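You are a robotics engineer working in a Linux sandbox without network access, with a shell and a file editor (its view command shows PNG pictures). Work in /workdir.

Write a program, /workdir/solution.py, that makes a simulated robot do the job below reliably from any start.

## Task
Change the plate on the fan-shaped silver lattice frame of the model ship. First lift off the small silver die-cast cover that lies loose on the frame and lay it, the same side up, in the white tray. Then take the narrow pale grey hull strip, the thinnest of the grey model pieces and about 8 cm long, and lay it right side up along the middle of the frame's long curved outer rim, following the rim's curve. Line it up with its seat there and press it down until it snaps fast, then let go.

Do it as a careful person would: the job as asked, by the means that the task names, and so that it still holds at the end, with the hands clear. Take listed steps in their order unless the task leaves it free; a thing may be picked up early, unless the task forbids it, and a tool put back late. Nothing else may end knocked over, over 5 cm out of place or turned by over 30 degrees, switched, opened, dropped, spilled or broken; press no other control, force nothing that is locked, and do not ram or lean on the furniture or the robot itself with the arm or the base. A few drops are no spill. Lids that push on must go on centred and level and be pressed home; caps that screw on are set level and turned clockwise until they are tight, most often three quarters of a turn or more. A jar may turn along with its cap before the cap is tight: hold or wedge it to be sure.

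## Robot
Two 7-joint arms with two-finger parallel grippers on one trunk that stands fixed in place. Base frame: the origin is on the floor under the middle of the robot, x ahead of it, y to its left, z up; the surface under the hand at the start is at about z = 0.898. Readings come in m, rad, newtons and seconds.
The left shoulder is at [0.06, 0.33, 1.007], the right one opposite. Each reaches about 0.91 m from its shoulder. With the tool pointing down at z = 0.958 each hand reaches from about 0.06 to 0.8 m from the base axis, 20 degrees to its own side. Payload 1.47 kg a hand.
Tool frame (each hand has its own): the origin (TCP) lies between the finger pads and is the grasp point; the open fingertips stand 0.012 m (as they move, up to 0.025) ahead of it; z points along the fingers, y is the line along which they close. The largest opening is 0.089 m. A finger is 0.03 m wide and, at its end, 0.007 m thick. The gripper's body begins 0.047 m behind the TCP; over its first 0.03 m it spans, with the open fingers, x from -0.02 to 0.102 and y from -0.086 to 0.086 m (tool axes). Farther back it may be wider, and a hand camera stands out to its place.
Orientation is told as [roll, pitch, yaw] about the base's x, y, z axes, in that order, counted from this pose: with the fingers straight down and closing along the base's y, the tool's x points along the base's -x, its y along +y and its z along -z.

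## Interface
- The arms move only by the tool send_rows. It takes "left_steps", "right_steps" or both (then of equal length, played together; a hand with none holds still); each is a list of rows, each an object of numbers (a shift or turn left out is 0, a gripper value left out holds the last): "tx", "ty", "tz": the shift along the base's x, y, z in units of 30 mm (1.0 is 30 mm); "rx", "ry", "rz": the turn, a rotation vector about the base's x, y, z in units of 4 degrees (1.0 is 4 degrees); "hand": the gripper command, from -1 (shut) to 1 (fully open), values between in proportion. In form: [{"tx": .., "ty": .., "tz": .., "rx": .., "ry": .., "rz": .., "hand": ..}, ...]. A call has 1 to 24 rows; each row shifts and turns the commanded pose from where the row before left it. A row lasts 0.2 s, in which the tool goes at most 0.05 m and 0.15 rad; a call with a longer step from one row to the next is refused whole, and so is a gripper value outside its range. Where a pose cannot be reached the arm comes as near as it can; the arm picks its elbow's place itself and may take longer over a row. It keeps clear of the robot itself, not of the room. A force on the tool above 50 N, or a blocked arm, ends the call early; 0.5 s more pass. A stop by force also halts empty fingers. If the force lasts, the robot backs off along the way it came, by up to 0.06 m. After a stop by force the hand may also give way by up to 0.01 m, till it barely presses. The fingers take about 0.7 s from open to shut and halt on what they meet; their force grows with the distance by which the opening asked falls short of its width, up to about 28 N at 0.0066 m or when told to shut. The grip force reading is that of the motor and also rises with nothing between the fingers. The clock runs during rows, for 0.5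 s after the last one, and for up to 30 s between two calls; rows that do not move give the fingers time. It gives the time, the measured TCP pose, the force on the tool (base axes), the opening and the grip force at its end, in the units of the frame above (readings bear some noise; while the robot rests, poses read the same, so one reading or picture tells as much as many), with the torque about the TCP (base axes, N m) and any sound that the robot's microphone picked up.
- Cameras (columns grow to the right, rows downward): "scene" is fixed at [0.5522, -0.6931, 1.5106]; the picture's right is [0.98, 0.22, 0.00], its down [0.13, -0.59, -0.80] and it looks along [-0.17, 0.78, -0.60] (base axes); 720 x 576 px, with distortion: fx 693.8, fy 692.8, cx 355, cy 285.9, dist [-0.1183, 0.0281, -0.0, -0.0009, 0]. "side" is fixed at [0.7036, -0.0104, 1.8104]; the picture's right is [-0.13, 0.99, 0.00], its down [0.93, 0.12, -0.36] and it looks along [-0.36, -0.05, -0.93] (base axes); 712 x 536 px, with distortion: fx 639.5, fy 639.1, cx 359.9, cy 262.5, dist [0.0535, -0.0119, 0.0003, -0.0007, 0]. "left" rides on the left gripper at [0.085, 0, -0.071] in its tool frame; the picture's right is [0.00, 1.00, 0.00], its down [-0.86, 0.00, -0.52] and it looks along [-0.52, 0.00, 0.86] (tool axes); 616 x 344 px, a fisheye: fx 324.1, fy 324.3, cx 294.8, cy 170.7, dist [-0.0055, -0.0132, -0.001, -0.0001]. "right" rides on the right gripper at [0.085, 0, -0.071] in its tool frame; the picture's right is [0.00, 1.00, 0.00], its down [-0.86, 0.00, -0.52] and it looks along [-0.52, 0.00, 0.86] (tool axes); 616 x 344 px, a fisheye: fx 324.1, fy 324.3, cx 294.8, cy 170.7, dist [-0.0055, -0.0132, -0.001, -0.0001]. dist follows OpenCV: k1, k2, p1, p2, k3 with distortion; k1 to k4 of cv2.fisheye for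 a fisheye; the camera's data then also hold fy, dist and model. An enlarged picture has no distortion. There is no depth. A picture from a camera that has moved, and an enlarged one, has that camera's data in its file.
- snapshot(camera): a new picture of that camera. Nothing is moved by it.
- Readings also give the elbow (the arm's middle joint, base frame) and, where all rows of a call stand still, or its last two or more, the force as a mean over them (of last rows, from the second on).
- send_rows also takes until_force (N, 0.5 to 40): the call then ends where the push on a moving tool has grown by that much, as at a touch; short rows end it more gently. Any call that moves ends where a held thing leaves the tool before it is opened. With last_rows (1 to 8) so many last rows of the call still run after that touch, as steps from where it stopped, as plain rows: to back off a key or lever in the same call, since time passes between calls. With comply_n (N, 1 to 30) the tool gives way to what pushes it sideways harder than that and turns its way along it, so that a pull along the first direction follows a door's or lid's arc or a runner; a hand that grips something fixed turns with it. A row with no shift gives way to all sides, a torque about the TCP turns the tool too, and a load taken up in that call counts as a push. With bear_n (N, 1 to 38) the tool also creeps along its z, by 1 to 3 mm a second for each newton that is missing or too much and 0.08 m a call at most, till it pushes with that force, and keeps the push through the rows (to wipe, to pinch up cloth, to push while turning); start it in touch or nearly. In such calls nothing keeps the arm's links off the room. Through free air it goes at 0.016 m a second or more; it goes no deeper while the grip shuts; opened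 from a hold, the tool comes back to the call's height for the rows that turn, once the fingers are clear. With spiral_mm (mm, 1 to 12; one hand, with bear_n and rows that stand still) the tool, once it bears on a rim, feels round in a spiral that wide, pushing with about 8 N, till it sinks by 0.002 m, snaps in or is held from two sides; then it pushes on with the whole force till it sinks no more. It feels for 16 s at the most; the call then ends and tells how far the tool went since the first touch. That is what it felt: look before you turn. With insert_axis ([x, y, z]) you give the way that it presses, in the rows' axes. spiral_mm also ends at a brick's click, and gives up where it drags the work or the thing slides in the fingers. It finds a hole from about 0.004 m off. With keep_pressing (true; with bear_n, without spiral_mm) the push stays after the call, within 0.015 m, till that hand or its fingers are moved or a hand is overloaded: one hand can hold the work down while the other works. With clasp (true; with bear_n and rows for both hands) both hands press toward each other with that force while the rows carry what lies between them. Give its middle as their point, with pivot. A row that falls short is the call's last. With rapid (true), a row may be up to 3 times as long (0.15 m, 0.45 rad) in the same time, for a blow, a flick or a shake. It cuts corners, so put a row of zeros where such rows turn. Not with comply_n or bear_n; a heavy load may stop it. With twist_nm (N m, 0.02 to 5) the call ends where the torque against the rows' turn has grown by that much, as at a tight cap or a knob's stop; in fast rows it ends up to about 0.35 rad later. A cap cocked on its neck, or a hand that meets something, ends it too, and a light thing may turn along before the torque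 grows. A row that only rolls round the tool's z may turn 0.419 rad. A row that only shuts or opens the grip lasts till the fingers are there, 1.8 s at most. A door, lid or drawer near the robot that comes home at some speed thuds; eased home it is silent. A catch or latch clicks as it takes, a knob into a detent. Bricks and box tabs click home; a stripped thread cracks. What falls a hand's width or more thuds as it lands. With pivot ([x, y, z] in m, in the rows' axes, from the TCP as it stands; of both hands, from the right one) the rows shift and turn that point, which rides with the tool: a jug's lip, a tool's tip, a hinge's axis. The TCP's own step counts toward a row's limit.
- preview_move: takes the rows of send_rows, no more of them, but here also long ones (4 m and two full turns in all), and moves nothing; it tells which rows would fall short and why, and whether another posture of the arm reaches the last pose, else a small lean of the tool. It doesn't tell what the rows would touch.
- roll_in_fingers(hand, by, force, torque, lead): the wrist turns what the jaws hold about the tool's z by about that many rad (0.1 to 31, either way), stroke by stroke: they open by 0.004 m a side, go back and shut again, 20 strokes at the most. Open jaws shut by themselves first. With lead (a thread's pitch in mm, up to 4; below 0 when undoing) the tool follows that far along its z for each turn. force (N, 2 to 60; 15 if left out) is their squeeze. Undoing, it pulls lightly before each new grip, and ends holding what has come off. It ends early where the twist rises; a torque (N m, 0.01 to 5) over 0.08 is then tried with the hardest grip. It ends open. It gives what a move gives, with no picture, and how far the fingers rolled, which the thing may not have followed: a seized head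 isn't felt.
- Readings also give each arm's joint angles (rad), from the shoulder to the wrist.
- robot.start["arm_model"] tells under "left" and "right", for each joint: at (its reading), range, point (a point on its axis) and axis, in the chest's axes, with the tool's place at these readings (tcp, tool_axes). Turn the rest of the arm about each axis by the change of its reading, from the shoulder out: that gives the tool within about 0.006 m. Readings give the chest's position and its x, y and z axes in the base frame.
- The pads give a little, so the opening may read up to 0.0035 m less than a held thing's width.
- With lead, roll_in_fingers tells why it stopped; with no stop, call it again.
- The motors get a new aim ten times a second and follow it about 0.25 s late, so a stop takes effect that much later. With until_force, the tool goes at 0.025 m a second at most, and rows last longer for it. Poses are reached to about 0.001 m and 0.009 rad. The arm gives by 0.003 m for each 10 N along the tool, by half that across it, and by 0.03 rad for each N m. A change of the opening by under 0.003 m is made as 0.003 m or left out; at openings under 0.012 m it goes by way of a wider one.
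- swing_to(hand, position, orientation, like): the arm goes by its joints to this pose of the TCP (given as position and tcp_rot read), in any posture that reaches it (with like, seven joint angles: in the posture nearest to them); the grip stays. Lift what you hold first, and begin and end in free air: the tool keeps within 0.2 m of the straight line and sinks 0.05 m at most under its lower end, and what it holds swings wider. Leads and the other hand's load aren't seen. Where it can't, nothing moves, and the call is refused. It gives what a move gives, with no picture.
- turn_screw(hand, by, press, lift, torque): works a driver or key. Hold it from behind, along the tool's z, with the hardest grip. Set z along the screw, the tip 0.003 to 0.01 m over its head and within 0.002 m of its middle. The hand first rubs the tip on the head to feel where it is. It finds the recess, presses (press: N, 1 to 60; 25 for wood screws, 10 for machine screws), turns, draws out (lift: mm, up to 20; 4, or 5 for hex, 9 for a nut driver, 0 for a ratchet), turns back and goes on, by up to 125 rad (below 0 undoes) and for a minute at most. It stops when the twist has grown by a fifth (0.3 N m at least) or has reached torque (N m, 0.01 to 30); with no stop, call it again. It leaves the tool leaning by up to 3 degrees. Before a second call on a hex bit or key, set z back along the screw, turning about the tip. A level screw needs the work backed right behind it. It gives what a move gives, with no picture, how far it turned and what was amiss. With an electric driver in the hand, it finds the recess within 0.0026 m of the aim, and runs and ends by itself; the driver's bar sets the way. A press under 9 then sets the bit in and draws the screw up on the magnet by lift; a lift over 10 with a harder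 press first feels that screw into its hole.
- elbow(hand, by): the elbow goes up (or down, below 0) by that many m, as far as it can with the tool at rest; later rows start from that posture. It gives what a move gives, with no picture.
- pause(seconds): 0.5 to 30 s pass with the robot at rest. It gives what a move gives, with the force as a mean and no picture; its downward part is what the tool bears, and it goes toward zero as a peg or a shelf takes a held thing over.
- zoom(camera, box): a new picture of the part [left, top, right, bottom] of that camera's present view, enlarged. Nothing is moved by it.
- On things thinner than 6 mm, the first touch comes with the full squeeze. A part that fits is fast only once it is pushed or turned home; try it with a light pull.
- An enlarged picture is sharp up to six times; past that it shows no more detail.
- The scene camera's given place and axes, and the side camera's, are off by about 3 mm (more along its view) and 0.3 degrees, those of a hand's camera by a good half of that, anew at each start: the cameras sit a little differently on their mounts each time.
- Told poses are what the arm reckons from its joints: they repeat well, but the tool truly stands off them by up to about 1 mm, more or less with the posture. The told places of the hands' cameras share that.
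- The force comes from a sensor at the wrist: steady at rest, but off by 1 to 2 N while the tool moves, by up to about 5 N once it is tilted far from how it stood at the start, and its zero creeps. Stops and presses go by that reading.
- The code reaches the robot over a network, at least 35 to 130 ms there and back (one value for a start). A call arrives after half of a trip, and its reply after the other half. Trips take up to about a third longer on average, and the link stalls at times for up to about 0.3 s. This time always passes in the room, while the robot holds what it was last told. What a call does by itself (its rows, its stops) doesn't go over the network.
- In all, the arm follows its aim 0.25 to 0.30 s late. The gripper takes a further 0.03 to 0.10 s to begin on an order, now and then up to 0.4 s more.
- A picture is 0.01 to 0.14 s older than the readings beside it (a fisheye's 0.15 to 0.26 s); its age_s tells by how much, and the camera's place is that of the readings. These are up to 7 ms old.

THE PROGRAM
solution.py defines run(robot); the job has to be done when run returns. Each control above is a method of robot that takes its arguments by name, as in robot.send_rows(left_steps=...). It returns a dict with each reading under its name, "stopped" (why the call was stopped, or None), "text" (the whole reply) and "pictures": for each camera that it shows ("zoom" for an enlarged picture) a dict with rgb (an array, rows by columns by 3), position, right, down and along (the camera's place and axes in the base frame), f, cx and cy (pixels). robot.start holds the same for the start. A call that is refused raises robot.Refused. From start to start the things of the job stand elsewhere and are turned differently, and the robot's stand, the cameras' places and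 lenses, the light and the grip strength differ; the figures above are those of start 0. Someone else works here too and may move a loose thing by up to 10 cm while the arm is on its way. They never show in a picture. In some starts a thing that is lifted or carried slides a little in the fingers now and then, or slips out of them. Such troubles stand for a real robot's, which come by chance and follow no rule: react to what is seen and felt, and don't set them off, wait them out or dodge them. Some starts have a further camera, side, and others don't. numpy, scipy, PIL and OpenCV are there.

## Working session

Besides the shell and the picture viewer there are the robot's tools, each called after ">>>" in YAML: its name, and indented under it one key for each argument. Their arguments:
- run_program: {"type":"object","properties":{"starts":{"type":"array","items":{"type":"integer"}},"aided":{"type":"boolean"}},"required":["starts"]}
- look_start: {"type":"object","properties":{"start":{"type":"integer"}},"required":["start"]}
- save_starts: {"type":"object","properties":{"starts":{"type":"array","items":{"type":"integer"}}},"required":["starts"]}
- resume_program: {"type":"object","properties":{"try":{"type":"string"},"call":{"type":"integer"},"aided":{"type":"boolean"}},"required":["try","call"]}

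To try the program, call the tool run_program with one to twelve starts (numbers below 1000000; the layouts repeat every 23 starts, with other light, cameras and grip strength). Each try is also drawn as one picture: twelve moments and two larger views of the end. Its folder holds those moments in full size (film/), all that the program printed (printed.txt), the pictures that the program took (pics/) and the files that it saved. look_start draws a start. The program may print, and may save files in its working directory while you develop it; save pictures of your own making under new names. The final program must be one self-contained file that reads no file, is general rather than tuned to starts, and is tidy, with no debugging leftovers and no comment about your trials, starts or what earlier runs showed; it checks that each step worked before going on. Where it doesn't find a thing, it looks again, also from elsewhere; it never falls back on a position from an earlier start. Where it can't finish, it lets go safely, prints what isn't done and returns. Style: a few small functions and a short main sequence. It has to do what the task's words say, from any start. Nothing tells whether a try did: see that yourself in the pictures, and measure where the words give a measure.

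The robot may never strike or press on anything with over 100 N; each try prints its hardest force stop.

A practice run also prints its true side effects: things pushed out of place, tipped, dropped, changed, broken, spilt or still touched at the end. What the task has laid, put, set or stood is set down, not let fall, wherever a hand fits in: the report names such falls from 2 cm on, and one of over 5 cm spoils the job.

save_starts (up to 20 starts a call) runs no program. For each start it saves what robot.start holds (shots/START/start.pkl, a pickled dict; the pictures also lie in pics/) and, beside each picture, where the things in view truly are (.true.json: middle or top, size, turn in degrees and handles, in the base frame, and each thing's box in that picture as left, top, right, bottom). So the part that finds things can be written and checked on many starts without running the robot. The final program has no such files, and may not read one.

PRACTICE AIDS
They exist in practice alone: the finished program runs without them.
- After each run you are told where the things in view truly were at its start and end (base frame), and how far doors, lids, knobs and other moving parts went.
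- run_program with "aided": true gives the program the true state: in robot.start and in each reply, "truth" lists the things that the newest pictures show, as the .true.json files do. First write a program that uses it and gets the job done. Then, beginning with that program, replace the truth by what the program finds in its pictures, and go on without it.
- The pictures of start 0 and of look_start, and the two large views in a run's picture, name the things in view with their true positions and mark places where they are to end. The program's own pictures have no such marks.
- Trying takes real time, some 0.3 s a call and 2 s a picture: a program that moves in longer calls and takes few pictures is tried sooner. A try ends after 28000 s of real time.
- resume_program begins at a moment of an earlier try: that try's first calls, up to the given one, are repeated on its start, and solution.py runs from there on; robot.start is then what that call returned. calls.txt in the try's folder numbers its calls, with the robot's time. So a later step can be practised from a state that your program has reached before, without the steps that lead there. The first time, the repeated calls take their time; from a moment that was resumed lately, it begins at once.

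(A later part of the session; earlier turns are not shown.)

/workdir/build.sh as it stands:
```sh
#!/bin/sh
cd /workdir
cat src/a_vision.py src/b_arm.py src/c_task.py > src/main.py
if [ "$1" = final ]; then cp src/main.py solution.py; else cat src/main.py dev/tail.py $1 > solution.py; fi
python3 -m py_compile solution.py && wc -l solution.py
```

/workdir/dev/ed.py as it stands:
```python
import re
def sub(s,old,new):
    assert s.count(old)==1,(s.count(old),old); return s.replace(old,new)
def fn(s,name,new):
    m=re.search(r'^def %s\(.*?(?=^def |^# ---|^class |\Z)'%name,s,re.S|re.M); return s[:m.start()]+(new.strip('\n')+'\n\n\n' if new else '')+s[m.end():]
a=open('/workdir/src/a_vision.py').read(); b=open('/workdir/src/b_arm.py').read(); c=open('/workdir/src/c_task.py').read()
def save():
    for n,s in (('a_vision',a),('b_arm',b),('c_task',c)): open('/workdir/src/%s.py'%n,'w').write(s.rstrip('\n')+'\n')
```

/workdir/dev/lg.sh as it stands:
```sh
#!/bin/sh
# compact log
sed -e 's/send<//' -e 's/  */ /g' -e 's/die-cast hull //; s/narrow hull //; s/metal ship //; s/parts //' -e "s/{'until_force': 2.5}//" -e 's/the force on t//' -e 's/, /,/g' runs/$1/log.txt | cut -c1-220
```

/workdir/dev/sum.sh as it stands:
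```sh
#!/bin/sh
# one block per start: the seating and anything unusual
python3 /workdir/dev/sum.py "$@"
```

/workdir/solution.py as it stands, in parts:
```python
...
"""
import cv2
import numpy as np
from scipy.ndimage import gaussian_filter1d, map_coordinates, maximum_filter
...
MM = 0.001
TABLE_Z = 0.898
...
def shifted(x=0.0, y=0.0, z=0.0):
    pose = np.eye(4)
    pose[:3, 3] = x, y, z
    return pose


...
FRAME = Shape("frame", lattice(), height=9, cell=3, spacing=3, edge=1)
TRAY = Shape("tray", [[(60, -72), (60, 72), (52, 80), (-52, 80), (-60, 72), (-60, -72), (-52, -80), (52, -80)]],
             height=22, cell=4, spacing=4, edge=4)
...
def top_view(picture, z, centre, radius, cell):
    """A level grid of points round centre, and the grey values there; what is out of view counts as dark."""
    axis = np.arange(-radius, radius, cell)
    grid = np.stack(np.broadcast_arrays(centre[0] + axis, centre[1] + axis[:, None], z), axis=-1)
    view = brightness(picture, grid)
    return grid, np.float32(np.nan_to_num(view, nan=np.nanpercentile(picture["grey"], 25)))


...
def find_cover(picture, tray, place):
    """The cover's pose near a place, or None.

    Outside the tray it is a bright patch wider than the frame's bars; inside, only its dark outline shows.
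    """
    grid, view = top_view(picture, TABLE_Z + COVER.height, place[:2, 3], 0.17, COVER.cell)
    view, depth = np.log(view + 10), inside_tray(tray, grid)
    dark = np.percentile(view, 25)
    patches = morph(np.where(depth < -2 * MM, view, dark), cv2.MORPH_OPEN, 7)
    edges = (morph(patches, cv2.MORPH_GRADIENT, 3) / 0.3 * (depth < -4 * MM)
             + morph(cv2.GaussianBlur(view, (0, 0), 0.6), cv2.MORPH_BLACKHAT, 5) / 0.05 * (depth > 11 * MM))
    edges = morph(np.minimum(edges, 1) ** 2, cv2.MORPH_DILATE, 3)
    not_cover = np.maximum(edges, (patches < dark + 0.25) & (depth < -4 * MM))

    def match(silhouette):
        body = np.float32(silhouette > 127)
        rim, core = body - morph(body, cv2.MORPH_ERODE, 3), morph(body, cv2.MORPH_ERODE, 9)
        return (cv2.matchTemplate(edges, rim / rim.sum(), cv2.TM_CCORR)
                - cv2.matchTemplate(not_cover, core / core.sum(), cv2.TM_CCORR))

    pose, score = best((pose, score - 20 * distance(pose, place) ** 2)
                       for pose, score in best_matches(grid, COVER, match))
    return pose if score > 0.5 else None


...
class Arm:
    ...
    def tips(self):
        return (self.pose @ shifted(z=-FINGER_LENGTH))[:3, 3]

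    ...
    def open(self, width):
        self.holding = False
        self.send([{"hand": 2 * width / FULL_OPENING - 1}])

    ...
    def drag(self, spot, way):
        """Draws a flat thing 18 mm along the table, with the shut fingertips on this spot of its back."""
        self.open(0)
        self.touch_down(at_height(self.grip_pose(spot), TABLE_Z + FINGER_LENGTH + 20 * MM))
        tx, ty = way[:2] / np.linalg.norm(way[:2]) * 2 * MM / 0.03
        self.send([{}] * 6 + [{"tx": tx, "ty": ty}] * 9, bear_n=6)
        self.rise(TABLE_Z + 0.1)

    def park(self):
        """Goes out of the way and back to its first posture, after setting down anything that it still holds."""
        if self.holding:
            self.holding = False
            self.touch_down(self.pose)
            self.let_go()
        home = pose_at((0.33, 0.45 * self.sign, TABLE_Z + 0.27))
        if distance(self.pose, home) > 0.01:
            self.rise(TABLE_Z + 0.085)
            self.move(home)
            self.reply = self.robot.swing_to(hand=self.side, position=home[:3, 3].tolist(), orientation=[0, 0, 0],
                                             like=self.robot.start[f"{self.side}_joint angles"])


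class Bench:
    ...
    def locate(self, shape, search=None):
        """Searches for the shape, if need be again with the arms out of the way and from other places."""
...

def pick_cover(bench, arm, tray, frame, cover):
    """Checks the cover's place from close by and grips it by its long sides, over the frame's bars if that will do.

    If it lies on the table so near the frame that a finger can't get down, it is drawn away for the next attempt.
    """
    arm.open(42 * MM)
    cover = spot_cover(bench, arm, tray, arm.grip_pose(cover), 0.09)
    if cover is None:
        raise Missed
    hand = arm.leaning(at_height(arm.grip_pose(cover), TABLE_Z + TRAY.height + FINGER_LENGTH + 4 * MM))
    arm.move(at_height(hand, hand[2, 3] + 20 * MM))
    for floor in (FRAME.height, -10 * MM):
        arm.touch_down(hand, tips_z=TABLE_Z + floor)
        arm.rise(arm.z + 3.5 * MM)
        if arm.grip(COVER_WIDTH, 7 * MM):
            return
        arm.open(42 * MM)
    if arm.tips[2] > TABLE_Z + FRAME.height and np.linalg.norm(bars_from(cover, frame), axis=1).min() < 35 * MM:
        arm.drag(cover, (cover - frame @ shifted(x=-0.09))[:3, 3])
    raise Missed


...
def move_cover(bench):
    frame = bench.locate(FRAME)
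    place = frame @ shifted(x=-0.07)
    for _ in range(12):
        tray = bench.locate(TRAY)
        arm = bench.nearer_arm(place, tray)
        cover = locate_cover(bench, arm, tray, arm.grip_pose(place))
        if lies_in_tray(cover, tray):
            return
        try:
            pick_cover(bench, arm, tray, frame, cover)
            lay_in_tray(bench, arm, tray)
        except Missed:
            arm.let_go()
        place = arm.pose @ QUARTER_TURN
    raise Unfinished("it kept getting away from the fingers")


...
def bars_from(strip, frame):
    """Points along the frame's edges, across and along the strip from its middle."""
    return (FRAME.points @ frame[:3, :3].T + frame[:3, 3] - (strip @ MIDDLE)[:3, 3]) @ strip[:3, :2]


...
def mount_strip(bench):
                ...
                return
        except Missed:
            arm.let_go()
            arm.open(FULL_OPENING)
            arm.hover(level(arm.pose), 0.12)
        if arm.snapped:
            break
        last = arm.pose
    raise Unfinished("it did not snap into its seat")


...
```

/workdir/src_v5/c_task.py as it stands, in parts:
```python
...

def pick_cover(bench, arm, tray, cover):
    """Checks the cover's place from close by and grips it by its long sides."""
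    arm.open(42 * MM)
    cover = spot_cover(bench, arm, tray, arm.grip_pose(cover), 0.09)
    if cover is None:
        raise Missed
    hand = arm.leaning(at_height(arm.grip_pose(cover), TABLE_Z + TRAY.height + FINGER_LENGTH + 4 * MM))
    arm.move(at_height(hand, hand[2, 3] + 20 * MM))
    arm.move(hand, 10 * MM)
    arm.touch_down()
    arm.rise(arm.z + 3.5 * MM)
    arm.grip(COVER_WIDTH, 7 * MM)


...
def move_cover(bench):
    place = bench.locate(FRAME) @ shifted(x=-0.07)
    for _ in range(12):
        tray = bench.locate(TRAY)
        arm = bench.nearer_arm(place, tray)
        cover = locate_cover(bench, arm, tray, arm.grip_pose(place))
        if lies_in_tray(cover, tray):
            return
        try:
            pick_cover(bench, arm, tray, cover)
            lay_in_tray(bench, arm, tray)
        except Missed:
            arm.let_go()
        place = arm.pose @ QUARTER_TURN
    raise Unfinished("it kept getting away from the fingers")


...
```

```bash
cd /workdir; for s in 2 5; do sh dev/lg.sh 069_start$s | grep -E '##|open|drag|find_cover|Not done|SHORT|fit|snap.,' | sed -e 's/ F=\[[^]]*\]//' | cut -c1-130; done; sh dev/sum.sh 069
```

```text
## fake frame (-0.06,-0.07)
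## fake tray (0.02,0.09)
 3 6.4 L open n=1 p=[384.7,77.7,1102.7] rot=[0.1,-0.1,-0.1] op=88.9 g=0 
 fit tray (685.4 38.7 923.5 | 0.00 0.00 17.21) -> (690.7 34.3 923.5 | -0.00 0.00 9.78) 0.16
 find_cover (422.8 -194.0 914.0 | 0.00 0.00 0.00) ['0.93@423,-194','0.53@234,-294','0.47@235,-255']
 6 11.6 L open n=1 p=[336.7,-255.2,1062.0] rot=[-1.4,11.0,107.1] op=42.5 g=0 
 fit tray (685.4 38.7 923.5 | 0.00 0.00 17.21) -> (692.3 36.5 923.6 | 0.00 0.00 -1.18) 0.14
 find_cover (422.3 -194.5 914.0 | 0.00 0.00 0.00) ['0.91@422,-194','0.62@556,-71','0.59@314,-281']
 13 21.6 L open n=1 p=[422.3,-194.7,935.6] rot=[0.3,0.1,89.9] op=25.4 g=17 
 fit tray (685.4 38.7 923.5 | 0.00 0.00 17.21) -> (691.1 31.8 924.6 | -0.01 -0.00 16.90) 0.17
 23 42.6 L open n=1 p=[422.2,-196.8,935.6] rot=[0.4,0.4,89.6] op=34.3 g=0 
 32 51.7 R open n=1 p=[330.4,-449.5,1167.7] rot=[0.1,0.0,0.0] op=88.9 g=0 
 fit tray (665.4 -51.3 923.5 | 0.00 0.00 0.02) -> (655.8 -45.9 923.7 | -0.00 -0.01 -0.25) 0.47
 find_cover (421.9 -192.1 914.0 | 0.00 0.00 0.00) ['0.96@422,-192','0.51@351,-149','0.51@299,-110']
 35 56.1 R open n=1 p=[423.0,-196.4,1058.1] rot=[0.0,0.2,-90.5] op=42.5 g=0 
 fit tray (665.4 -51.3 923.5 | 0.00 0.00 0.02) -> (669.3 -47.3 923.4 | 0.00 0.00 -1.50) 0.22
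 find_cover (422.9 -194.1 914.0 | 0.00 0.00 -4.00) ['0.91@423,-194','0.59@310,-104','0.55@354,-151']
 42 65.8 R open n=1 p=[423.1,-194.0,935.0] rot=[0.2,-0.2,-94.3] op=25.0 g=16 
 fit tray (665.4 -51.3 923.5 | 0.00 0.00 0.02) -> (670.5 -48.4 919.2 | 0.00 0.13 0.67) 0.67
 52 85.4 R open n=1 p=[670.6,-47.9,932.8] rot=[0.1,0.0,90.6] op=33.9 g=0 
 59 90.2 R open n=1 p=[670.3,-47.9,982.8] rot=[0.1,0.0,90.6] op=88.9 g=0 
 fit tray (663.3 -43.1 924.3 | 0.00 0.00 179.88) -> (667.3 -48.6 921.1 | -0.03 -0.02 -179.97) 0.96
 find_cover (668.4 -50.0 914.0 | 0.00 0.00 180.00) ['0.73@668,-50','0.56@722,-75','0.53@722,-57']
## fake frame (-0.06,-0.07)
## fake strip (-0.07,0.06)
 73 111.5 R open n=1 p=[330.1,-450.0,1168.1] rot=[0.1,-0.1,0.0] op=24.6 g=0 
 85 126.5 R open n=1 p=[327.7,211.3,981.7] rot=[-0.1,0.0,-72.6] op=33.5 g=0 
 87 129.2 R open n=1 p=[327.5,211.3,997.5] rot=[-0.1,0.0,-72.6] op=88.9 g=0 
## fake frame (-0.05,0.08)
 96 139.5 L open n=1 p=[329.6,450.3,1167.9] rot=[0.0,-0.3,0.1] op=24.6 g=0 
 fit frame (426.7 -112.7 910.2 | 0.00 0.00 17.24) -> (426.7 -112.7 910.2 | 0.00 0.00 17.24) 0.00
104 152.4 L open n=1 p=[399.6,150.3,922.3] rot=[0.0,0.1,89.5] op=9.7 g=18 
 fit frame (426.7 -112.7 910.2 | 0.00 0.00 17.24) -> (418.9 -135.9 909.7 | -0.09 -0.16 14.64) 0.13
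 fit frame (475.1 -189.4 907.7 | 0.00 0.00 0.07) -> (480.1 -194.0 908.5 | -0.52 -0.14 -0.45) 0.65
 fit frame (480.1 -194.0 908.5 | -0.52 -0.14 -0.45) -> (480.8 -193.4 908.8 | -0.17 0.07 -0.06) 0.66
 fit seat (478.3 -191.5 910.3 | 0.00 0.00 -0.06) -> (477.6 -189.9 908.8 | -0.00 -0.00 0.26) 1.00
 fit strip (446.3 -191.7 921.1 | 0.52 -0.00 -0.41) -> (446.4 -190.3 921.1 | 0.52 -0.00 -1.62) 0.61
119 169.1 L open n=1 p=[476.6,-192.1,932.4] rot=[0.2,0.1,91.2] op=18.7 g=0 
 fit frame (480.8 -193.4 908.8 | -0.17 0.07 -0.06) -> (480.8 -193.1 908.0 | -0.14 0.11 -0.10) 0.74
 fit strip (478.4 -191.1 911.0 | -0.14 0.11 -0.10) -> (478.0 -190.2 911.0 | -0.14 0.11 -0.02) 0.87
124 174.2 L open n=1 p=[476.6,-192.0,982.7] rot=[0.2,0.2,91.2] op=0.0 g=23 
133 185.4 L open n=1 p=[474.0,-188.9,983.2] rot=[-0.1,-0.1,91.2] op=24.2 g=0 
 fit frame (480.8 -193.4 908.8 | -0.17 0.07 -0.06) -> (480.6 -192.9 908.1 | -0.17 0.12 0.03) 0.76
 fit strip (478.1 -191.0 911.1 | -0.17 0.12 0.03) -> (477.4 -190.5 911.1 | -0.17 0.12 -0.05) 0.96
## fake frame (-0.06,-0.07)
## fake tray (0.02,0.09)
 3 7.2 L open n=1 p=[350.9,174.1,1202.0] rot=[0.1,0.0,-0.1] op=88.8 g=0 
 fit tray (685.5 88.8 924.5 | 0.00 0.00 17.25) -> (663.0 77.5 929.4 | -0.00 -0.10 -5.71) 0.23
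 find_cover (500.8 -48.0 914.0 | 0.00 0.00 0.00) ['0.94@501,-48','0.54@313,-270','0.45@352,-249']
 6 12.2 L open n=1 p=[424.7,-141.7,1057.5] rot=[-0.2,0.0,107.3] op=42.2 g=0 
 fit tray (685.5 88.8 924.5 | 0.00 0.00 17.25) -> (684.9 87.3 923.3 | -0.01 0.03 23.84) 0.17
 find_cover (498.8 -50.0 914.0 | 0.00 0.00 0.00) ['0.89@499,-50','0.61@463,-98','0.59@386,-136']
 13 22.8 L open n=1 p=[498.9,-50.7,935.2] rot=[0.0,0.1,90.0] op=25.1 g=22 
 fit tray (685.5 88.8 924.5 | 0.00 0.00 17.25) -> (671.7 95.4 927.9 | -0.01 -0.03 10.86) 0.16
 22 41.3 L open n=1 p=[499.7,-51.0,935.2] rot=[0.2,0.6,89.7] op=34.0 g=0 
 31 50.2 R open n=1 p=[330.0,-449.9,1168.3] rot=[0.1,0.0,0.0] op=88.8 g=0 
 fit tray (665.7 -1.2 924.4 | 0.00 0.00 0.08) -> (655.1 6.9 929.8 | -0.01 -0.08 -0.26) 0.92
 find_cover (497.1 -52.1 914.0 | 0.00 0.00 0.00) ['0.94@497,-52','0.71@602,-39','0.68@602,-19']
 34 56.4 R open n=1 p=[499.4,-50.0,1058.2] rot=[0.0,0.2,-90.2] op=41.6 g=0 
 fit tray (665.7 -1.2 924.4 | 0.00 0.00 0.08) -> (647.5 10.9 931.2 | -0.05 -0.11 -0.12) 0.91
 find_cover (496.6 -51.1 914.0 | 0.00 0.00 0.00) ['0.90@497,-51','0.60@381,36','0.59@458,-2']
 41 65.9 R open n=1 p=[495.7,-51.0,934.6] rot=[0.1,0.1,-90.0] op=25.1 g=22 
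 fit tray (665.7 -1.2 924.4 | 0.00 0.00 0.08) -> (669.7 1.8 919.5 | -0.03 0.12 0.25) 0.81
 51 86.9 R open n=1 p=[668.6,0.5,932.5] rot=[-3.9,-2.2,90.3] op=34.0 g=0 
 65 102.4 L open n=1 p=[329.7,449.8,1167.7] rot=[-0.1,0.0,0.0] op=88.4 g=0 
 fit tray (665.5 -1.2 924.6 | 0.00 0.00 0.05) -> (671.7 -2.4 923.8 | 0.02 0.01 -0.19) 0.99
 find_cover (671.4 4.3 914.0 | 0.00 0.00 180.00) ['0.91@671,4','0.73@569,1','0.70@728,-35']
## fake frame (-0.06,-0.07)
## fake strip (-0.07,0.06)
 84 131.8 L open n=1 p=[329.8,450.3,1167.5] rot=[-0.1,0.1,0.0] op=24.4 g=0 
 96 146.7 L open n=1 p=[327.6,262.0,982.8] rot=[-0.3,-0.1,107.6] op=33.7 g=0 
 98 149.4 L open n=1 p=[328.1,262.0,997.8] rot=[-0.3,-0.1,107.6] op=88.8 g=0 
## fake frame (-0.05,0.08)
105 155.9 L open n=1 p=[328.3,261.8,1018.2] rot=[0.3,0.1,107.1] op=24.1 g=0 
 fit frame (501.6 28.7 910.3 | 0.00 0.00 17.24) -> (501.6 28.7 910.3 | 0.00 -0.00 17.24) 0.00
113 167.5 L open n=1 p=[401.6,200.1,922.6] rot=[-0.2,-0.1,89.8] op=9.6 g=19 
 fit frame (501.6 28.7 910.3 | 0.00 0.00 17.24) -> (495.5 6.2 910.6 | -0.07 -0.21 14.45) 0.13
 fit frame (550.7 -53.0 906.1 | 0.00 0.00 -0.09) -> (558.1 -52.5 910.9 | -0.24 -0.06 -0.10) 0.65
 fit frame (558.1 -52.5 910.9 | -0.24 -0.06 -0.10) -> (557.7 -52.2 909.8 | -0.13 0.07 -0.13) 0.64
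 fit seat (555.2 -50.3 911.3 | 0.00 0.00 -0.13) -> (554.7 -48.8 910.5 | -0.00 -0.00 0.28) 1.00
 fit strip (525.1 -49.7 923.0 | 0.17 0.11 0.03) -> (527.8 -49.2 923.0 | 0.17 0.11 -1.26) 0.63
128 183.2 L open n=1 p=[550.1,-50.3,933.8] rot=[0.2,0.0,91.2] op=18.8 g=0 
 fit frame (557.7 -52.2 909.8 | -0.13 0.07 -0.13) -> (558.5 -52.3 911.3 | -0.19 0.02 -0.07) 0.75
 fit strip (556.0 -50.4 914.3 | -0.19 0.02 -0.07) -> (555.1 -50.1 914.3 | -0.19 0.02 -0.10) 0.97
133 187.1 L open n=1 p=[549.4,-49.9,982.5] rot=[0.2,0.0,91.2] op=0.0 g=23 
140 195.9 L open n=1 p=[550.1,-48.7,982.9] rot=[-0.1,0.2,91.7] op=24.1 g=0 
 fit frame (557.7 -52.2 909.8 | -0.13 0.07 -0.13) -> (557.8 -52.2 910.4 | -0.17 0.07 -0.09) 0.77
 fit strip (555.3 -50.3 913.4 | -0.17 0.07 -0.09) -> (554.8 -50.0 913.4 | -0.17 0.07 -0.12) 0.94
069_start2 calls 137 t 189.8 snap ['12'] in 3 grips ['25.4', '25.0', '9.7'] fits ['0.61', '0.87', '0.96']
      cover:[0.671,-0.046,0.909],89.0,0 tray:[0.67,-0.05],-90.0 frame:[0.389,-0.192,0.903],-90.0,0 strip:[0.475,-0.193,0.909],-90.0,0
069_start5 calls 144 t 199.9 snap ['12'] in 1 grips ['25.1', '25.1', '9.6'] fits ['0.63', '0.97', '0.94']
      cover:[0.67,0.002,0.909],89.0,0 tray:[0.67,0.0],-90.0 frame:[0.465,-0.05,0.903],-90.0,0 strip:[0.551,-0.052,0.909],-90.0,0
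```

```bash
cd /workdir; python3 - <<'E'
exec(open('dev/ed.py').read())
a=sub(a,'np.nanpercentile','np.percentile')
a=sub(a,'"""\nimport cv2','"""\nfrom contextlib import suppress\n\nimport cv2')
b=sub(b,'''            self.reply = self.robot.swing_to(hand=self.side, position=home[:3, 3].tolist(), orientation=[0, 0, 0],
                                             like=self.robot.start[f"{self.side}_joint angles"])
''','''            with suppress(self.robot.Refused):
                self.reply = self.robot.swing_to(hand=self.side, position=home[:3, 3].tolist(), orientation=[0, 0, 0],
                                                 like=self.robot.start[f"{self.side}_joint angles"])
''')
c=sub(c,'def pick_cover(bench, arm, tray, frame, cover):','def pick_cover(bench, arm, tray, cover):')
c=sub(c,'''    if arm.tips[2] > TABLE_Z + FRAME.height and np.linalg.norm(bars_from(cover, frame), axis=1).min() < 35 * MM:
        arm.drag(cover, (cover - frame @ shifted(x=-0.09))[:3, 3])
''','''    if FRAME.height < arm.tips[2] - TABLE_Z < TRAY.height:
        arm.drag(cover, (tray - cover)[:3, 3])
''')
c=sub(c,'''    frame = bench.locate(FRAME)
    place = frame @ shifted(x=-0.07)
''','''    place = bench.locate(FRAME) @ shifted(x=-0.07)
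''')
c=sub(c,"pick_cover(bench, arm, tray, frame, cover)\n","pick_cover(bench, arm, tray, cover)\n")
c=sub(c,'"it did not snap into its seat"','"it is not seen to sit fast in its seat"')
save()
E
./build.sh final; awk 'length>120{print FILENAME": "FNR}' solution.py; python3 -m pyflakes solution.py 2>&1 | head; ./build.sh
```

```text
812 solution.py
python3.13: No module named pyflakes
868 solution.py
```

>>> run_program:
  starts: [79,80,27,30,7,1,73,72]
  aided: true

```text
start 79: the program ran to its end; ended at 1721 s after 1540 calls; force stops 0; side effects: spine strip tipped; spine strip on the floor; spine strip was dropped, not set down; picture: runs/070_start79/film.png
truly, at the start (base frame, m): die-cast hull cover middle [0.458, -0.051, 0.912], turned -90.0 degrees; parts tray top [0.67, 0.0, 0.903], turned -90.0 degrees; metal ship frame middle [0.427, -0.05, 0.903], turned -90.0 degrees; narrow hull strip middle [0.399, 0.198, 0.899], turned -90.0 degrees; strip of black tape middle [0.599, -0.161, 0.9], turned -90.0 degrees; nipper handle middle [0.661, -0.177, 0.904], turned to -0.0 degrees (shut 0.0, open 16.0); tweezers middle [0.646, 0.13, 0.905], turned -21.0 degrees; parts tray middle [0.67, 0.0, 0.91], turned -90.0 degrees; tweezers leg middle [0.641, 0.138, 0.905], turned to -0.0 degrees (shut 0.0, open 5.0); computer mouse middle [0.661, -0.287, 0.918], turned -78.0 degrees; phone middle [0.645, 0.293, 0.906], turned -96.0 degrees; sprue nippers middle [0.707, -0.18, 0.904], turned -106.0 degrees; cable clip middle [0.607, 0.405, 0.906], turned -62.0 degrees; remote number 7 key middle [0.707, 0.231, 0.917], slid to -0.0 (shut 0.0, open 0.001); remote number 6 key middle [0.711, 0.207, 0.917], slid to -0.0 (shut 0.0, open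 0.001); measuring cup middle [0.714, 0.16, 0.916], turned -90.0 degrees
truly, at the end (base frame, m): die-cast hull cover middle [0.668, -0.004, 0.909], turned -92.0 degrees; parts tray top [0.67, 0.0, 0.903], turned -90.0 degrees; metal ship frame middle [0.427, -0.05, 0.903], turned -90.0 degrees; model holder stand middle [0.61, -0.442, 0.93], turned -90.0 degrees; pipette middle [0.593, 0.508, 0.905], turned 8.0 degrees; bridge deck middle [0.398, 0.713, 0.907], turned -90.0 degrees; black pigment tub middle [0.584, -0.589, 0.922], turned -90.0 degrees; cable clip middle [0.607, 0.405, 0.906], turned -62.0 degrees; white charging plug middle [0.577, 0.569, 0.9], turned 180.0 degrees; work light key middle [0.623, 0.543, 0.936], slid to -0.0 (shut 0.0, open 0.001); mixing cup middle [0.631, 0.49, 0.92], turned -50.0 degrees; hand drill grip middle [0.647, -0.441, 0.914], turned -86.0 degrees; pocket work light middle [0.643, 0.538, 0.915], turned -90.0 degrees; lamp remote key middle [0.663, 0.443, 0.922], slid to -0.0 (shut 0.0, open 0.001); work light dimmer key middle [0.667, 0.543, 0.936], slid to -0.0 (shut 0.0, open 0.001); pink sanding stick middle [0.651, -0.385, 0.902], turned -28.0 degrees
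truly, parts that move: nipper handle turns from 0 (shut) to 16 (open) degrees: -0 at the start, -0 to -0 on the way, -0 at the end; tweezers leg turns from 0 (shut) to 5 (open) degrees: -0 at the start, -0 to -0 on the way, -0 at the end; remote number 7 key slides from 0 (shut) to 1 (open) mm: -0 at the start, -0 to -0 on the way, -0 at the end; remote number 6 key slides from 0 (shut) to 1 (open) mm: -0 at the start, -0 to -0 on the way, -0 at the end; remote number 5 key slides from 0 (shut) to 1 (open) mm: -0 at the start, -0 to -0 on the way, -0 at the end; starboard frame screw turns from 0 (shut) to 3240 (open) degrees: -0 at the start, -0 to -0 on the way, 0 at the end; port frame screw turns from 0 (shut) to 3240 (open) degrees: -0 at the start, -0 to -0 on the way, 0 at the end; work light key slides from 0 (shut) to 1 (open) mm: -0 at the start, -0 to -0 on the way, -0 at the end
Not done: snapping the strip onto the rim (it is not seen to sit fast in its seat).
slips 1 short 0

start 80: the program ran to its end; ended at 112 s after 70 calls; force stops 0; side effects: none; picture: runs/070_start80/film.png
truly, at the start (base frame, m): die-cast hull cover middle [0.421, -0.169, 0.912], turned -90.0 degrees; parts tray top [0.67, -0.05, 0.903], turned -90.0 degrees; metal ship frame middle [0.39, -0.168, 0.903], turned -90.0 degrees; starboard frame screw middle [0.309, -0.212, 0.913], turned to -0.0 degrees (shut 0.0, open 3240.0); port frame screw middle [0.309, -0.124, 0.913], turned to -0.0 degrees (shut 0.0, open 3240.0); strip of black tape middle [0.599, -0.211, 0.9], turned -90.0 degrees; narrow hull strip middle [0.399, 0.148, 0.899], turned -90.0 degrees; computer mouse middle [0.661, -0.337, 0.918], turned -78.0 degrees; nipper handle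 middle [0.661, -0.227, 0.904], turned to -0.0 degrees (shut 0.0, open 16.0); model holder stand middle [0.61, -0.492, 0.93], turned -90.0 degrees; window insert middle [0.649, -0.402, 0.901], turned -19.0 degrees; window insert middle [0.659, -0.403, 0.901], turned -7.0 degrees; pink sanding stick middle [0.651, -0.435, 0.902], turned -28.0 degrees; window insert middle [0.669, -0.408, 0.901], turned -63.0 degrees; window insert middle [0.676, -0.398, 0.901], turned -86.0 degrees; window insert middle [0.684, -0.388, 0.901], turned -40.0 degrees
truly, at the end (base frame, m): die-cast hull cover middle [0.677, -0.054, 0.909], turned 89.0 degrees; parts tray top [0.67, -0.05, 0.903], turned -90.0 degrees; metal ship frame middle [0.39, -0.168, 0.903], turned -90.0 degrees; bridge deck middle [0.398, 0.663, 0.907], turned -90.0 degrees; model holder stand middle [0.61, -0.492, 0.93], turned -90.0 degrees; pipette middle [0.593, 0.458, 0.905], turned 8.0 degrees; white charging plug middle [0.577, 0.519, 0.9], turned 180.0 degrees; work light key middle [0.623, 0.493, 0.936], slid to -0.0 (shut 0.0, open 0.001); mixing cup middle [0.631, 0.44, 0.92], turned -50.0 degrees; cable clip middle [0.607, 0.355, 0.906], turned -62.0 degrees; black pigment tub middle [0.584, -0.639, 0.922], turned -90.0 degrees; pocket work light middle [0.643, 0.488, 0.915], turned -90.0 degrees; hand drill grip middle [0.647, -0.491, 0.914], turned -86.0 degrees; narrow hull strip middle [0.476, -0.17, 0.909], turned -90.0 degrees; work light dimmer key middle [0.667, 0.493, 0.936], slid to -0.0 (shut 0.0, open 0.001); pink sanding stick middle [0.651, -0.435, 0.902], turned -28.0 degrees
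truly, parts that move: starboard frame screw turns from 0 (shut) to 3240 (open) degrees: -0 at the start, -0 to -0 on the way, 0 at the end; port frame screw turns from 0 (shut) to 3240 (open) degrees: -0 at the start, -0 to -0 on the way, 0 at the end; nipper handle turns from 0 (shut) to 16 (open) degrees: -0 at the start, -0 to -0 on the way, -0 at the end; work light key slides from 0 (shut) to 1 (open) mm: -0 at the start, -0 to -0 on the way, -0 at the end; tweezers leg turns from 0 (shut) to 5 (open) degrees: -0 at the start, -0 to -0 on the way, -0 at the end; remote number 9 key slides from 0 (shut) to 1 (open) mm: -0 at the start, -0 to -0 on the way, -0 at the end; remote number 8 key slides from 0 (shut) to 1 (open) mm: -0 at the start, -0 to -0 on the way, -0 at the end; remote number 7 key slides from 0 (shut) to 1 (open) mm: -0 at the start, -0 to -0 on the way, -0 at the end
slips 0 short 0

start 27: the program ran to its end; ended at 189 s after 129 calls; force stops 0; side effects: none; picture: runs/070_start27/film.png
truly, at the start (base frame, m): die-cast hull cover middle [0.421, -0.161, 0.912], turned -90.0 degrees; parts tray top [0.67, 0.0, 0.903], turned -90.0 degrees; metal ship frame middle [0.39, -0.16, 0.903], turned -90.0 degrees; narrow hull strip middle [0.399, 0.198, 0.899], turned -90.0 degrees; strip of black tape middle [0.599, -0.161, 0.9], turned -90.0 degrees; tweezers middle [0.646, 0.13, 0.905], turned -21.0 degrees; tweezers leg middle [0.641, 0.138, 0.905], turned to -0.0 degrees (shut 0.0, open 5.0); computer mouse middle [0.661, -0.287, 0.918], turned -78.0 degrees; phone middle [0.645, 0.293, 0.906], turned -96.0 degrees; nipper handle middle [0.661, -0.177, 0.904], turned to -0.0 degrees (shut 0.0, open 16.0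); model holder stand middle [0.61, -0.442, 0.93], turned -90.0 degrees; remote number 9 key middle [0.701, 0.211, 0.917], slid to -0.0 (shut 0.0, open 0.001); parts tray middle [0.67, 0.0, 0.91], turned -90.0 degrees
truly, at the end (base frame, m): die-cast hull cover middle [0.664, -0.003, 0.909], turned -92.0 degrees; parts tray top [0.67, 0.0, 0.903], turned -90.0 degrees; metal ship frame middle [0.389, -0.16, 0.903], turned -90.0 degrees; model holder stand middle [0.61, -0.442, 0.93], turned -90.0 degrees; pipette middle [0.593, 0.508, 0.905], turned 8.0 degrees; bridge deck middle [0.398, 0.713, 0.907], turned -90.0 degrees; black pigment tub middle [0.584, -0.589, 0.922], turned -90.0 degrees; cable clip middle [0.607, 0.405, 0.906], turned -62.0 degrees; white charging plug middle [0.576, 0.569, 0.9], turned 180.0 degrees; work light key middle [0.623, 0.543, 0.936], slid to -0.0 (shut 0.0, open 0.001); mixing cup middle [0.631, 0.491, 0.92], turned -50.0 degrees; hand drill grip middle [0.647, -0.441, 0.914], turned -86.0 degrees; pocket work light middle [0.643, 0.538, 0.915], turned -90.0 degrees; narrow hull strip middle [0.475, -0.162, 0.909], turned -89.0 degrees; pink sanding stick middle [0.651, -0.385, 0.902], turned -28.0 degrees; lamp remote middle [0.664, 0.439, 0.91], turned -99.0 degrees
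truly, parts that move: tweezers leg turns from 0 (shut) to 5 (open) degrees: -0 at the start, -0 to -0 on the way, -0 at the end; nipper handle turns from 0 (shut) to 16 (open) degrees: -0 at the start, -0 to -0 on the way, -0 at the end; remote number 9 key slides from 0 (shut) to 1 (open) mm: -0 at the start, -0 to -0 on the way, -0 at the end; starboard frame screw turns from 0 (shut) to 3240 (open) degrees: -0 at the start, -0 to -0 on the way, 0 at the end; port frame screw turns from 0 (shut) to 3240 (open) degrees: -0 at the start, -0 to -0 on the way, 0 at the end; torch button slides from 0 (shut) to 2 (open) mm: -0 at the start, -0 to -0 on the way, -0 at the end; remote channel down key slides from 0 (shut) to 1 (open) mm: -0 at the start, -0 to -0 on the way, -0 at the end; remote number 8 key slides from 0 (shut) to 1 (open) mm: -0 at the start, -0 to -0 on the way, -0 at the end
slips 1 short 0

start 30: the program ran to its end; ended at 214 s after 162 calls; force stops 0; side effects: none; picture: runs/070_start30/film.png
truly, at the start (base frame, m): die-cast hull cover middle [0.319, -0.151, 0.912], turned -90.0 degrees; parts tray top [0.62, -0.1, 0.903], turned -90.0 degrees; metal ship frame middle [0.288, -0.15, 0.903], turned -90.0 degrees; starboard frame screw middle [0.207, -0.194, 0.913], turned to -0.0 degrees (shut 0.0, open 3240.0); port frame screw middle [0.207, -0.106, 0.913], turned to -0.0 degrees (shut 0.0, open 3240.0); narrow hull strip middle [0.349, 0.098, 0.899], turned -90.0 degrees; strip of black tape middle [0.549, -0.261, 0.9], turned -90.0 degrees; tweezers middle [0.596, 0.03, 0.905], turned -21.0 degrees; tweezers leg middle [0.591, 0.038, 0.905], turned to -0.0 degrees (shut 0.0, open 5.0); phone middle [0.595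, 0.193, 0.906], turned -96.0 degrees; nipper handle middle [0.611, -0.277, 0.904], turned to -0.0 degrees (shut 0.0, open 16.0); remote number 9 key middle [0.651, 0.11, 0.917], slid to -0.0 (shut 0.0, open 0.001); parts tray middle [0.62, -0.1, 0.91], turned -90.0 degrees; remote number 8 key middle [0.654, 0.12, 0.917], slid to -0.0 (shut 0.0, open 0.001); remote number 7 key middle [0.657, 0.131, 0.917], slid to -0.0 (shut 0.0, open 0.001); cable clip middle [0.557, 0.305, 0.906], turned -62.0 degrees
truly, at the end (base frame, m): die-cast hull cover middle [0.622, -0.091, 0.909], turned 88.0 degrees; parts tray top [0.62, -0.1, 0.903], turned -90.0 degrees; metal ship frame middle [0.287, -0.149, 0.903], turned -89.0 degrees; bridge deck middle [0.348, 0.613, 0.907], turned -90.0 degrees; white charging plug middle [0.527, 0.469, 0.9], turned 180.0 degrees; work light key middle [0.573, 0.443, 0.936], slid to -0.0 (shut 0.0, open 0.001); pipette middle [0.543, 0.408, 0.905], turned 8.0 degrees; model holder stand middle [0.56, -0.542, 0.93], turned -90.0 degrees; mixing cup middle [0.581, 0.39, 0.92], turned -50.0 degrees; pocket work light middle [0.593, 0.438, 0.915], turned -90.0 degrees; cable clip middle [0.557, 0.305, 0.906], turned -62.0 degrees; water bottle cap middle [0.35, 0.81, 1.051], turned -90.0 degrees; hand drill grip middle [0.597, -0.541, 0.914], turned -86.0 degrees; small camera middle [0.607, 0.544, 0.922], turned -148.0 degrees; pink sanding stick middle [0.601, -0.485, 0.902], turned -28.0 degrees; computer mouse middle [0.611, -0.387, 0.918], turned -78.0 degrees
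truly, parts that move: starboard frame screw turns from 0 (shut) to 3240 (open) degrees: -0 at the start, -0 to -0 on the way, 0 at the end; port frame screw turns from 0 (shut) to 3240 (open) degrees: -0 at the start, -0 to -0 on the way, 0 at the end; tweezers leg turns from 0 (shut) to 5 (open) degrees: -0 at the start, -0 to -0 on the way, -0 at the end; nipper handle turns from 0 (shut) to 16 (open) degrees: -0 at the start, -0 to -0 on the way, -0 at the end; remote number 9 key slides from 0 (shut) to 1 (open) mm: -0 at the start, -0 to -0 on the way, -0 at the end; remote number 8 key slides from 0 (shut) to 1 (open) mm: -0 at the start, -0 to -0 on the way, -0 at the end; remote number 7 key slides from 0 (shut) to 1 (open) mm: -0 at the start, -0 to -0 on the way, -0 at the end; work light key slides from 0 (shut) to 1 (open) mm: -0 at the start, -0 to -0 on the way, -0 at the end
slips 2 short 0

start 7: the program ran to its end; ended at 134 s after 99 calls; force stops 0; side effects: none; picture: runs/070_start7/film.png
truly, at the start (base frame, m): die-cast hull cover middle [0.319, -0.151, 0.912], turned -90.0 degrees; parts tray top [0.62, -0.1, 0.903], turned -90.0 degrees; metal ship frame middle [0.288, -0.15, 0.903], turned -90.0 degrees; starboard frame screw middle [0.207, -0.194, 0.913], turned to -0.0 degrees (shut 0.0, open 3240.0); narrow hull strip middle [0.349, 0.098, 0.899], turned -90.0 degrees; strip of black tape middle [0.549, -0.261, 0.9], turned -90.0 degrees; port frame screw middle [0.207, -0.106, 0.913], turned to -0.0 degrees (shut 0.0, open 3240.0); nipper handle middle [0.611, -0.277, 0.904], turned to -0.0 degrees (shut 0.0, open 16.0); computer mouse middle [0.611, -0.387, 0.918], turned -78.0 degrees; tweezers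 leg middle [0.591, 0.038, 0.905], turned to -0.0 degrees (shut 0.0, open 5.0); tweezers middle [0.596, 0.03, 0.905], turned -21.0 degrees; phone middle [0.595, 0.193, 0.906], turned -96.0 degrees; window insert middle [0.599, -0.452, 0.901], turned -19.0 degrees; sprue nippers middle [0.657, -0.28, 0.904], turned -106.0 degrees; window insert middle [0.609, -0.453, 0.901], turned -7.0 degrees; model holder stand middle [0.56, -0.542, 0.93], turned -90.0 degrees
truly, at the end (base frame, m): die-cast hull cover middle [0.624, -0.105, 0.909], turned -92.0 degrees; parts tray top [0.62, -0.1, 0.903], turned -90.0 degrees; metal ship frame middle [0.287, -0.15, 0.903], turned -90.0 degrees; bridge deck middle [0.348, 0.613, 0.907], turned -90.0 degrees; white charging plug middle [0.527, 0.469, 0.9], turned 180.0 degrees; work light key middle [0.573, 0.443, 0.936], slid to -0.0 (shut 0.0, open 0.001); pipette middle [0.543, 0.408, 0.905], turned 8.0 degrees; model holder stand middle [0.56, -0.542, 0.93], turned -90.0 degrees; mixing cup middle [0.581, 0.39, 0.92], turned -50.0 degrees; pocket work light middle [0.593, 0.438, 0.915], turned -90.0 degrees; work light dimmer key middle [0.617, 0.443, 0.936], slid to -0.0 (shut 0.0, open 0.001); cable clip middle [0.557, 0.305, 0.906], turned -62.0 degrees; window insert middle [0.599, -0.452, 0.901], turned -19.0 degrees; water bottle cap middle [0.35, 0.81, 1.051], turned -90.0 degrees; hand drill grip middle [0.597, -0.541, 0.914], turned -86.0 degrees; small camera middle [0.607, 0.544, 0.922], turned -148.0 degrees
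truly, parts that move: starboard frame screw turns from 0 (shut) to 3240 (open) degrees: -0 at the start, -0 to -0 on the way, 0 at the end; port frame screw turns from 0 (shut) to 3240 (open) degrees: -0 at the start, -0 to -0 on the way, 0 at the end; nipper handle turns from 0 (shut) to 16 (open) degrees: -0 at the start, -0 to -0 on the way, -0 at the end; tweezers leg turns from 0 (shut) to 5 (open) degrees: -0 at the start, -0 to -0 on the way, -0 at the end; work light key slides from 0 (shut) to 1 (open) mm: -0 at the start, -0 to -0 on the way, -0 at the end; work light dimmer key slides from 0 (shut) to 1 (open) mm: -0 at the start, -0 to -0 on the way, -0 at the end; remote number 9 key slides from 0 (shut) to 1 (open) mm: -0 at the start, -0 to -0 on the way, -0 at the end; remote number 6 key slides from 0 (shut) to 1 (open) mm: -0 at the start, -0 to -0 on the way, -0 at the end
slips 1 short 0

start 1: the program ran to its end; ended at 128 s after 80 calls; force stops 0; side effects: none; picture: runs/070_start1/film.png
truly, at the start (base frame, m): die-cast hull cover middle [0.513, -0.051, 0.912], turned -90.0 degrees; parts tray top [0.72, 0.0, 0.903], turned -90.0 degrees; metal ship frame middle [0.482, -0.05, 0.903], turned -90.0 degrees; narrow hull strip middle [0.449, 0.198, 0.899], turned -90.0 degrees; starboard frame screw middle [0.401, -0.094, 0.913], turned to -0.0 degrees (shut 0.0, open 3240.0); phone middle [0.695, 0.293, 0.906], turned -96.0 degrees; tweezers middle [0.696, 0.13, 0.905], turned -21.0 degrees; tweezers leg middle [0.691, 0.138, 0.905], turned to -0.0 degrees (shut 0.0, open 5.0); strip of black tape middle [0.649, -0.161, 0.9], turned -90.0 degrees; cable clip middle [0.657, 0.405, 0.906], turned -62.0 degrees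; remote number 9 key middle [0.751, 0.21, 0.917], slid to -0.0 (shut 0.0, open 0.001); remote number 8 key middle [0.754, 0.22, 0.917], slid to -0.0 (shut 0.0, open 0.001); remote number 7 key middle [0.757, 0.231, 0.917], slid to -0.0 (shut 0.0, open 0.001); remote number 6 key middle [0.761, 0.207, 0.917], slid to -0.0 (shut 0.0, open 0.001); remote number 5 key middle [0.764, 0.217, 0.917], slid to -0.0 (shut 0.0, open 0.001); remote number 4 key middle [0.767, 0.227, 0.917], slid to -0.0 (shut 0.0, open 0.001)
truly, at the end (base frame, m): die-cast hull cover middle [0.721, -0.003, 0.909], turned 90.0 degrees; parts tray top [0.72, 0.0, 0.903], turned -90.0 degrees; metal ship frame middle [0.482, -0.05, 0.903], turned -90.0 degrees; bridge deck middle [0.448, 0.713, 0.907], turned -90.0 degrees; model holder stand middle [0.66, -0.442, 0.93], turned -90.0 degrees; pipette middle [0.643, 0.508, 0.905], turned 8.0 degrees; black pigment tub middle [0.634, -0.589, 0.922], turned -90.0 degrees; white charging plug middle [0.627, 0.569, 0.9], turned 180.0 degrees; cable clip middle [0.657, 0.405, 0.906], turned -62.0 degrees; work light key middle [0.673, 0.543, 0.936], slid to -0.0 (shut 0.0, open 0.001); mixing cup middle [0.681, 0.49, 0.92], turned -50.0 degrees; starboard frame screw middle [0.401, -0.094, 0.913], turned to 0.0 degrees (shut 0.0, open 3240.0); hand drill grip middle [0.697, -0.441, 0.914], turned -86.0 degrees
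truly, parts that move: starboard frame screw turns from 0 (shut) to 3240 (open) degrees: -0 at the start, -0 to -0 on the way, 0 at the end; tweezers leg turns from 0 (shut) to 5 (open) degrees: -0 at the start, -0 to -0 on the way, -0 at the end; remote number 9 key slides from 0 (shut) to 1 (open) mm: -0 at the start, -0 to -0 on the way, -0 at the end; remote number 8 key slides from 0 (shut) to 1 (open) mm: -0 at the start, -0 to -0 on the way, -0 at the end; remote number 7 key slides from 0 (shut) to 1 (open) mm: -0 at the start, -0 to -0 on the way, -0 at the end; remote number 6 key slides from 0 (shut) to 1 (open) mm: -0 at the start, -0 to -0 on the way, -0 at the end; remote number 5 key slides from 0 (shut) to 1 (open) mm: -0 at the start, -0 to -0 on the way, -0 at the end; remote number 4 key slides from 0 (shut) to 1 (open) mm: -0 at the start, -0 to -0 on the way, -0 at the end
slips 0 short 0

start 73: the program ran to its end; ended at 163 s after 120 calls; force stops 0; side effects: none; picture: runs/070_start73/film.png
truly, at the start (base frame, m): die-cast hull cover middle [0.421, -0.161, 0.912], turned -90.0 degrees; parts tray top [0.67, 0.0, 0.903], turned -90.0 degrees; metal ship frame middle [0.39, -0.16, 0.903], turned -90.0 degrees; port frame screw middle [0.309, -0.116, 0.913], turned to -0.0 degrees (shut 0.0, open 3240.0); starboard frame screw middle [0.309, -0.204, 0.913], turned to -0.0 degrees (shut 0.0, open 3240.0); narrow hull strip middle [0.399, 0.198, 0.899], turned -90.0 degrees; strip of black tape middle [0.599, -0.161, 0.9], turned -90.0 degrees; tweezers middle [0.646, 0.13, 0.905], turned -21.0 degrees; tweezers leg middle [0.641, 0.138, 0.905], turned to -0.0 degrees (shut 0.0, open 5.0); nipper handle middle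 [0.661, -0.177, 0.904], turned to -0.0 degrees (shut 0.0, open 16.0); parts tray middle [0.67, 0.0, 0.91], turned -90.0 degrees; computer mouse middle [0.661, -0.287, 0.918], turned -78.0 degrees; phone middle [0.645, 0.293, 0.906], turned -96.0 degrees; remote number 9 key middle [0.701, 0.21, 0.917], slid to -0.0 (shut 0.0, open 0.001); measuring cup middle [0.714, 0.16, 0.916], turned -90.0 degrees; remote number 8 key middle [0.704, 0.22, 0.917], slid to -0.0 (shut 0.0, open 0.001)
truly, at the end (base frame, m): die-cast hull cover middle [0.666, -0.001, 0.909], turned -92.0 degrees; parts tray top [0.67, 0.0, 0.903], turned -90.0 degrees; metal ship frame middle [0.389, -0.16, 0.903], turned -90.0 degrees; model holder stand middle [0.61, -0.442, 0.93], turned -90.0 degrees; pipette middle [0.593, 0.508, 0.905], turned 8.0 degrees; bridge deck middle [0.398, 0.713, 0.907], turned -90.0 degrees; black pigment tub middle [0.584, -0.589, 0.922], turned -90.0 degrees; cable clip middle [0.607, 0.405, 0.906], turned -62.0 degrees; white charging plug middle [0.577, 0.569, 0.9], turned 180.0 degrees; work light key middle [0.623, 0.543, 0.936], slid to -0.0 (shut 0.0, open 0.001); mixing cup middle [0.631, 0.49, 0.92], turned -50.0 degrees; hand drill grip middle [0.647, -0.441, 0.914], turned -86.0 degrees; pocket work light middle [0.643, 0.538, 0.915], turned -90.0 degrees; lamp remote key middle [0.663, 0.443, 0.922], slid to -0.0 (shut 0.0, open 0.001); narrow hull strip middle [0.475, -0.162, 0.909], turned -89.0 degrees; work light dimmer key middle [0.667, 0.543, 0.936], slid to -0.0 (shut 0.0, open 0.001)
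truly, parts that move: port frame screw turns from 0 (shut) to 3240 (open) degrees: -0 at the start, -0 to -0 on the way, 0 at the end; starboard frame screw turns from 0 (shut) to 3240 (open) degrees: -0 at the start, -0 to -0 on the way, 0 at the end; tweezers leg turns from 0 (shut) to 5 (open) degrees: -0 at the start, -0 to -0 on the way, -0 at the end; nipper handle turns from 0 (shut) to 16 (open) degrees: -0 at the start, -0 to -0 on the way, -0 at the end; remote number 9 key slides from 0 (shut) to 1 (open) mm: -0 at the start, -0 to -0 on the way, -0 at the end; remote number 8 key slides from 0 (shut) to 1 (open) mm: -0 at the start, -0 to -0 on the way, -0 at the end; work light key slides from 0 (shut) to 1 (open) mm: -0 at the start, -0 to -0 on the way, -0 at the end; remote number 3 key slides from 0 (shut) to 1 (open) mm: -0 at the start, -0 to -0 on the way, -0 at the end
slips 2 short 0

start 72: the program ran to its end; ended at 334 s after 207 calls; force stops 0; side effects: none; picture: runs/070_start72/film.png
truly, at the start (base frame, m): die-cast hull cover middle [0.511, -0.101, 0.912], turned -90.0 degrees; parts tray top [0.72, -0.05, 0.903], turned -90.0 degrees; metal ship frame middle [0.48, -0.1, 0.903], turned -90.0 degrees; narrow hull strip middle [0.449, 0.148, 0.899], turned -90.0 degrees; strip of black tape middle [0.649, -0.211, 0.9], turned -90.0 degrees; tweezers middle [0.696, 0.08, 0.905], turned -21.0 degrees; tweezers leg middle [0.691, 0.088, 0.905], turned to -0.0 degrees (shut 0.0, open 5.0); phone middle [0.695, 0.243, 0.906], turned -96.0 degrees; cable clip middle [0.657, 0.355, 0.906], turned -62.0 degrees; nipper handle middle [0.711, -0.227, 0.904], turned to -0.0 degrees (shut 0.0, open 16.0); remote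 number 9 key middle [0.751, 0.16, 0.917], slid to -0.0 (shut 0.0, open 0.001); remote number 8 key middle [0.754, 0.17, 0.917], slid to -0.0 (shut 0.0, open 0.001); remote number 7 key middle [0.757, 0.181, 0.917], slid to -0.0 (shut 0.0, open 0.001); parts tray middle [0.72, -0.05, 0.91], turned -90.0 degrees; remote number 6 key middle [0.761, 0.157, 0.917], slid to -0.0 (shut 0.0, open 0.001)
truly, at the end (base frame, m): die-cast hull cover middle [0.72, -0.049, 0.909], turned 89.0 degrees; parts tray top [0.72, -0.05, 0.903], turned -90.0 degrees; metal ship frame middle [0.478, -0.098, 0.903], turned -90.0 degrees; bridge deck middle [0.448, 0.663, 0.907], turned -90.0 degrees; model holder stand middle [0.66, -0.492, 0.93], turned -90.0 degrees; pipette middle [0.643, 0.458, 0.905], turned 8.0 degrees; white charging plug middle [0.627, 0.519, 0.9], turned 180.0 degrees; work light key middle [0.673, 0.493, 0.936], slid to -0.0 (shut 0.0, open 0.001); cable clip middle [0.657, 0.355, 0.906], turned -62.0 degrees; mixing cup middle [0.681, 0.44, 0.92], turned -50.0 degrees; black pigment tub middle [0.634, -0.639, 0.922], turned -90.0 degrees; water bottle cap middle [0.45, 0.86, 1.051], turned -90.0 degrees; pocket work light middle [0.693, 0.488, 0.915], turned -90.0 degrees; hand drill grip middle [0.697, -0.491, 0.914], turned -86.0 degrees
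truly, parts that move: tweezers leg turns from 0 (shut) to 5 (open) degrees: -0 at the start, -0 to -0 on the way, -0 at the end; nipper handle turns from 0 (shut) to 16 (open) degrees: -0 at the start, -0 to -0 on the way, -0 at the end; remote number 9 key slides from 0 (shut) to 1 (open) mm: -0 at the start, -0 to -0 on the way, -0 at the end; remote number 8 key slides from 0 (shut) to 1 (open) mm: -0 at the start, -0 to -0 on the way, -0 at the end; remote number 7 key slides from 0 (shut) to 1 (open) mm: -0 at the start, -0 to -0 on the way, -0 at the end; remote number 6 key slides from 0 (shut) to 1 (open) mm: -0 at the start, -0 to -0 on the way, -0 at the end; work light key slides from 0 (shut) to 1 (open) mm: -0 at the start, -0 to -0 on the way, -0 at the end; port frame screw turns from 0 (shut) to 3240 (open) degrees: -0 at the start, -0 to -0 on the way, 0 at the end
slips 2 short 1
```

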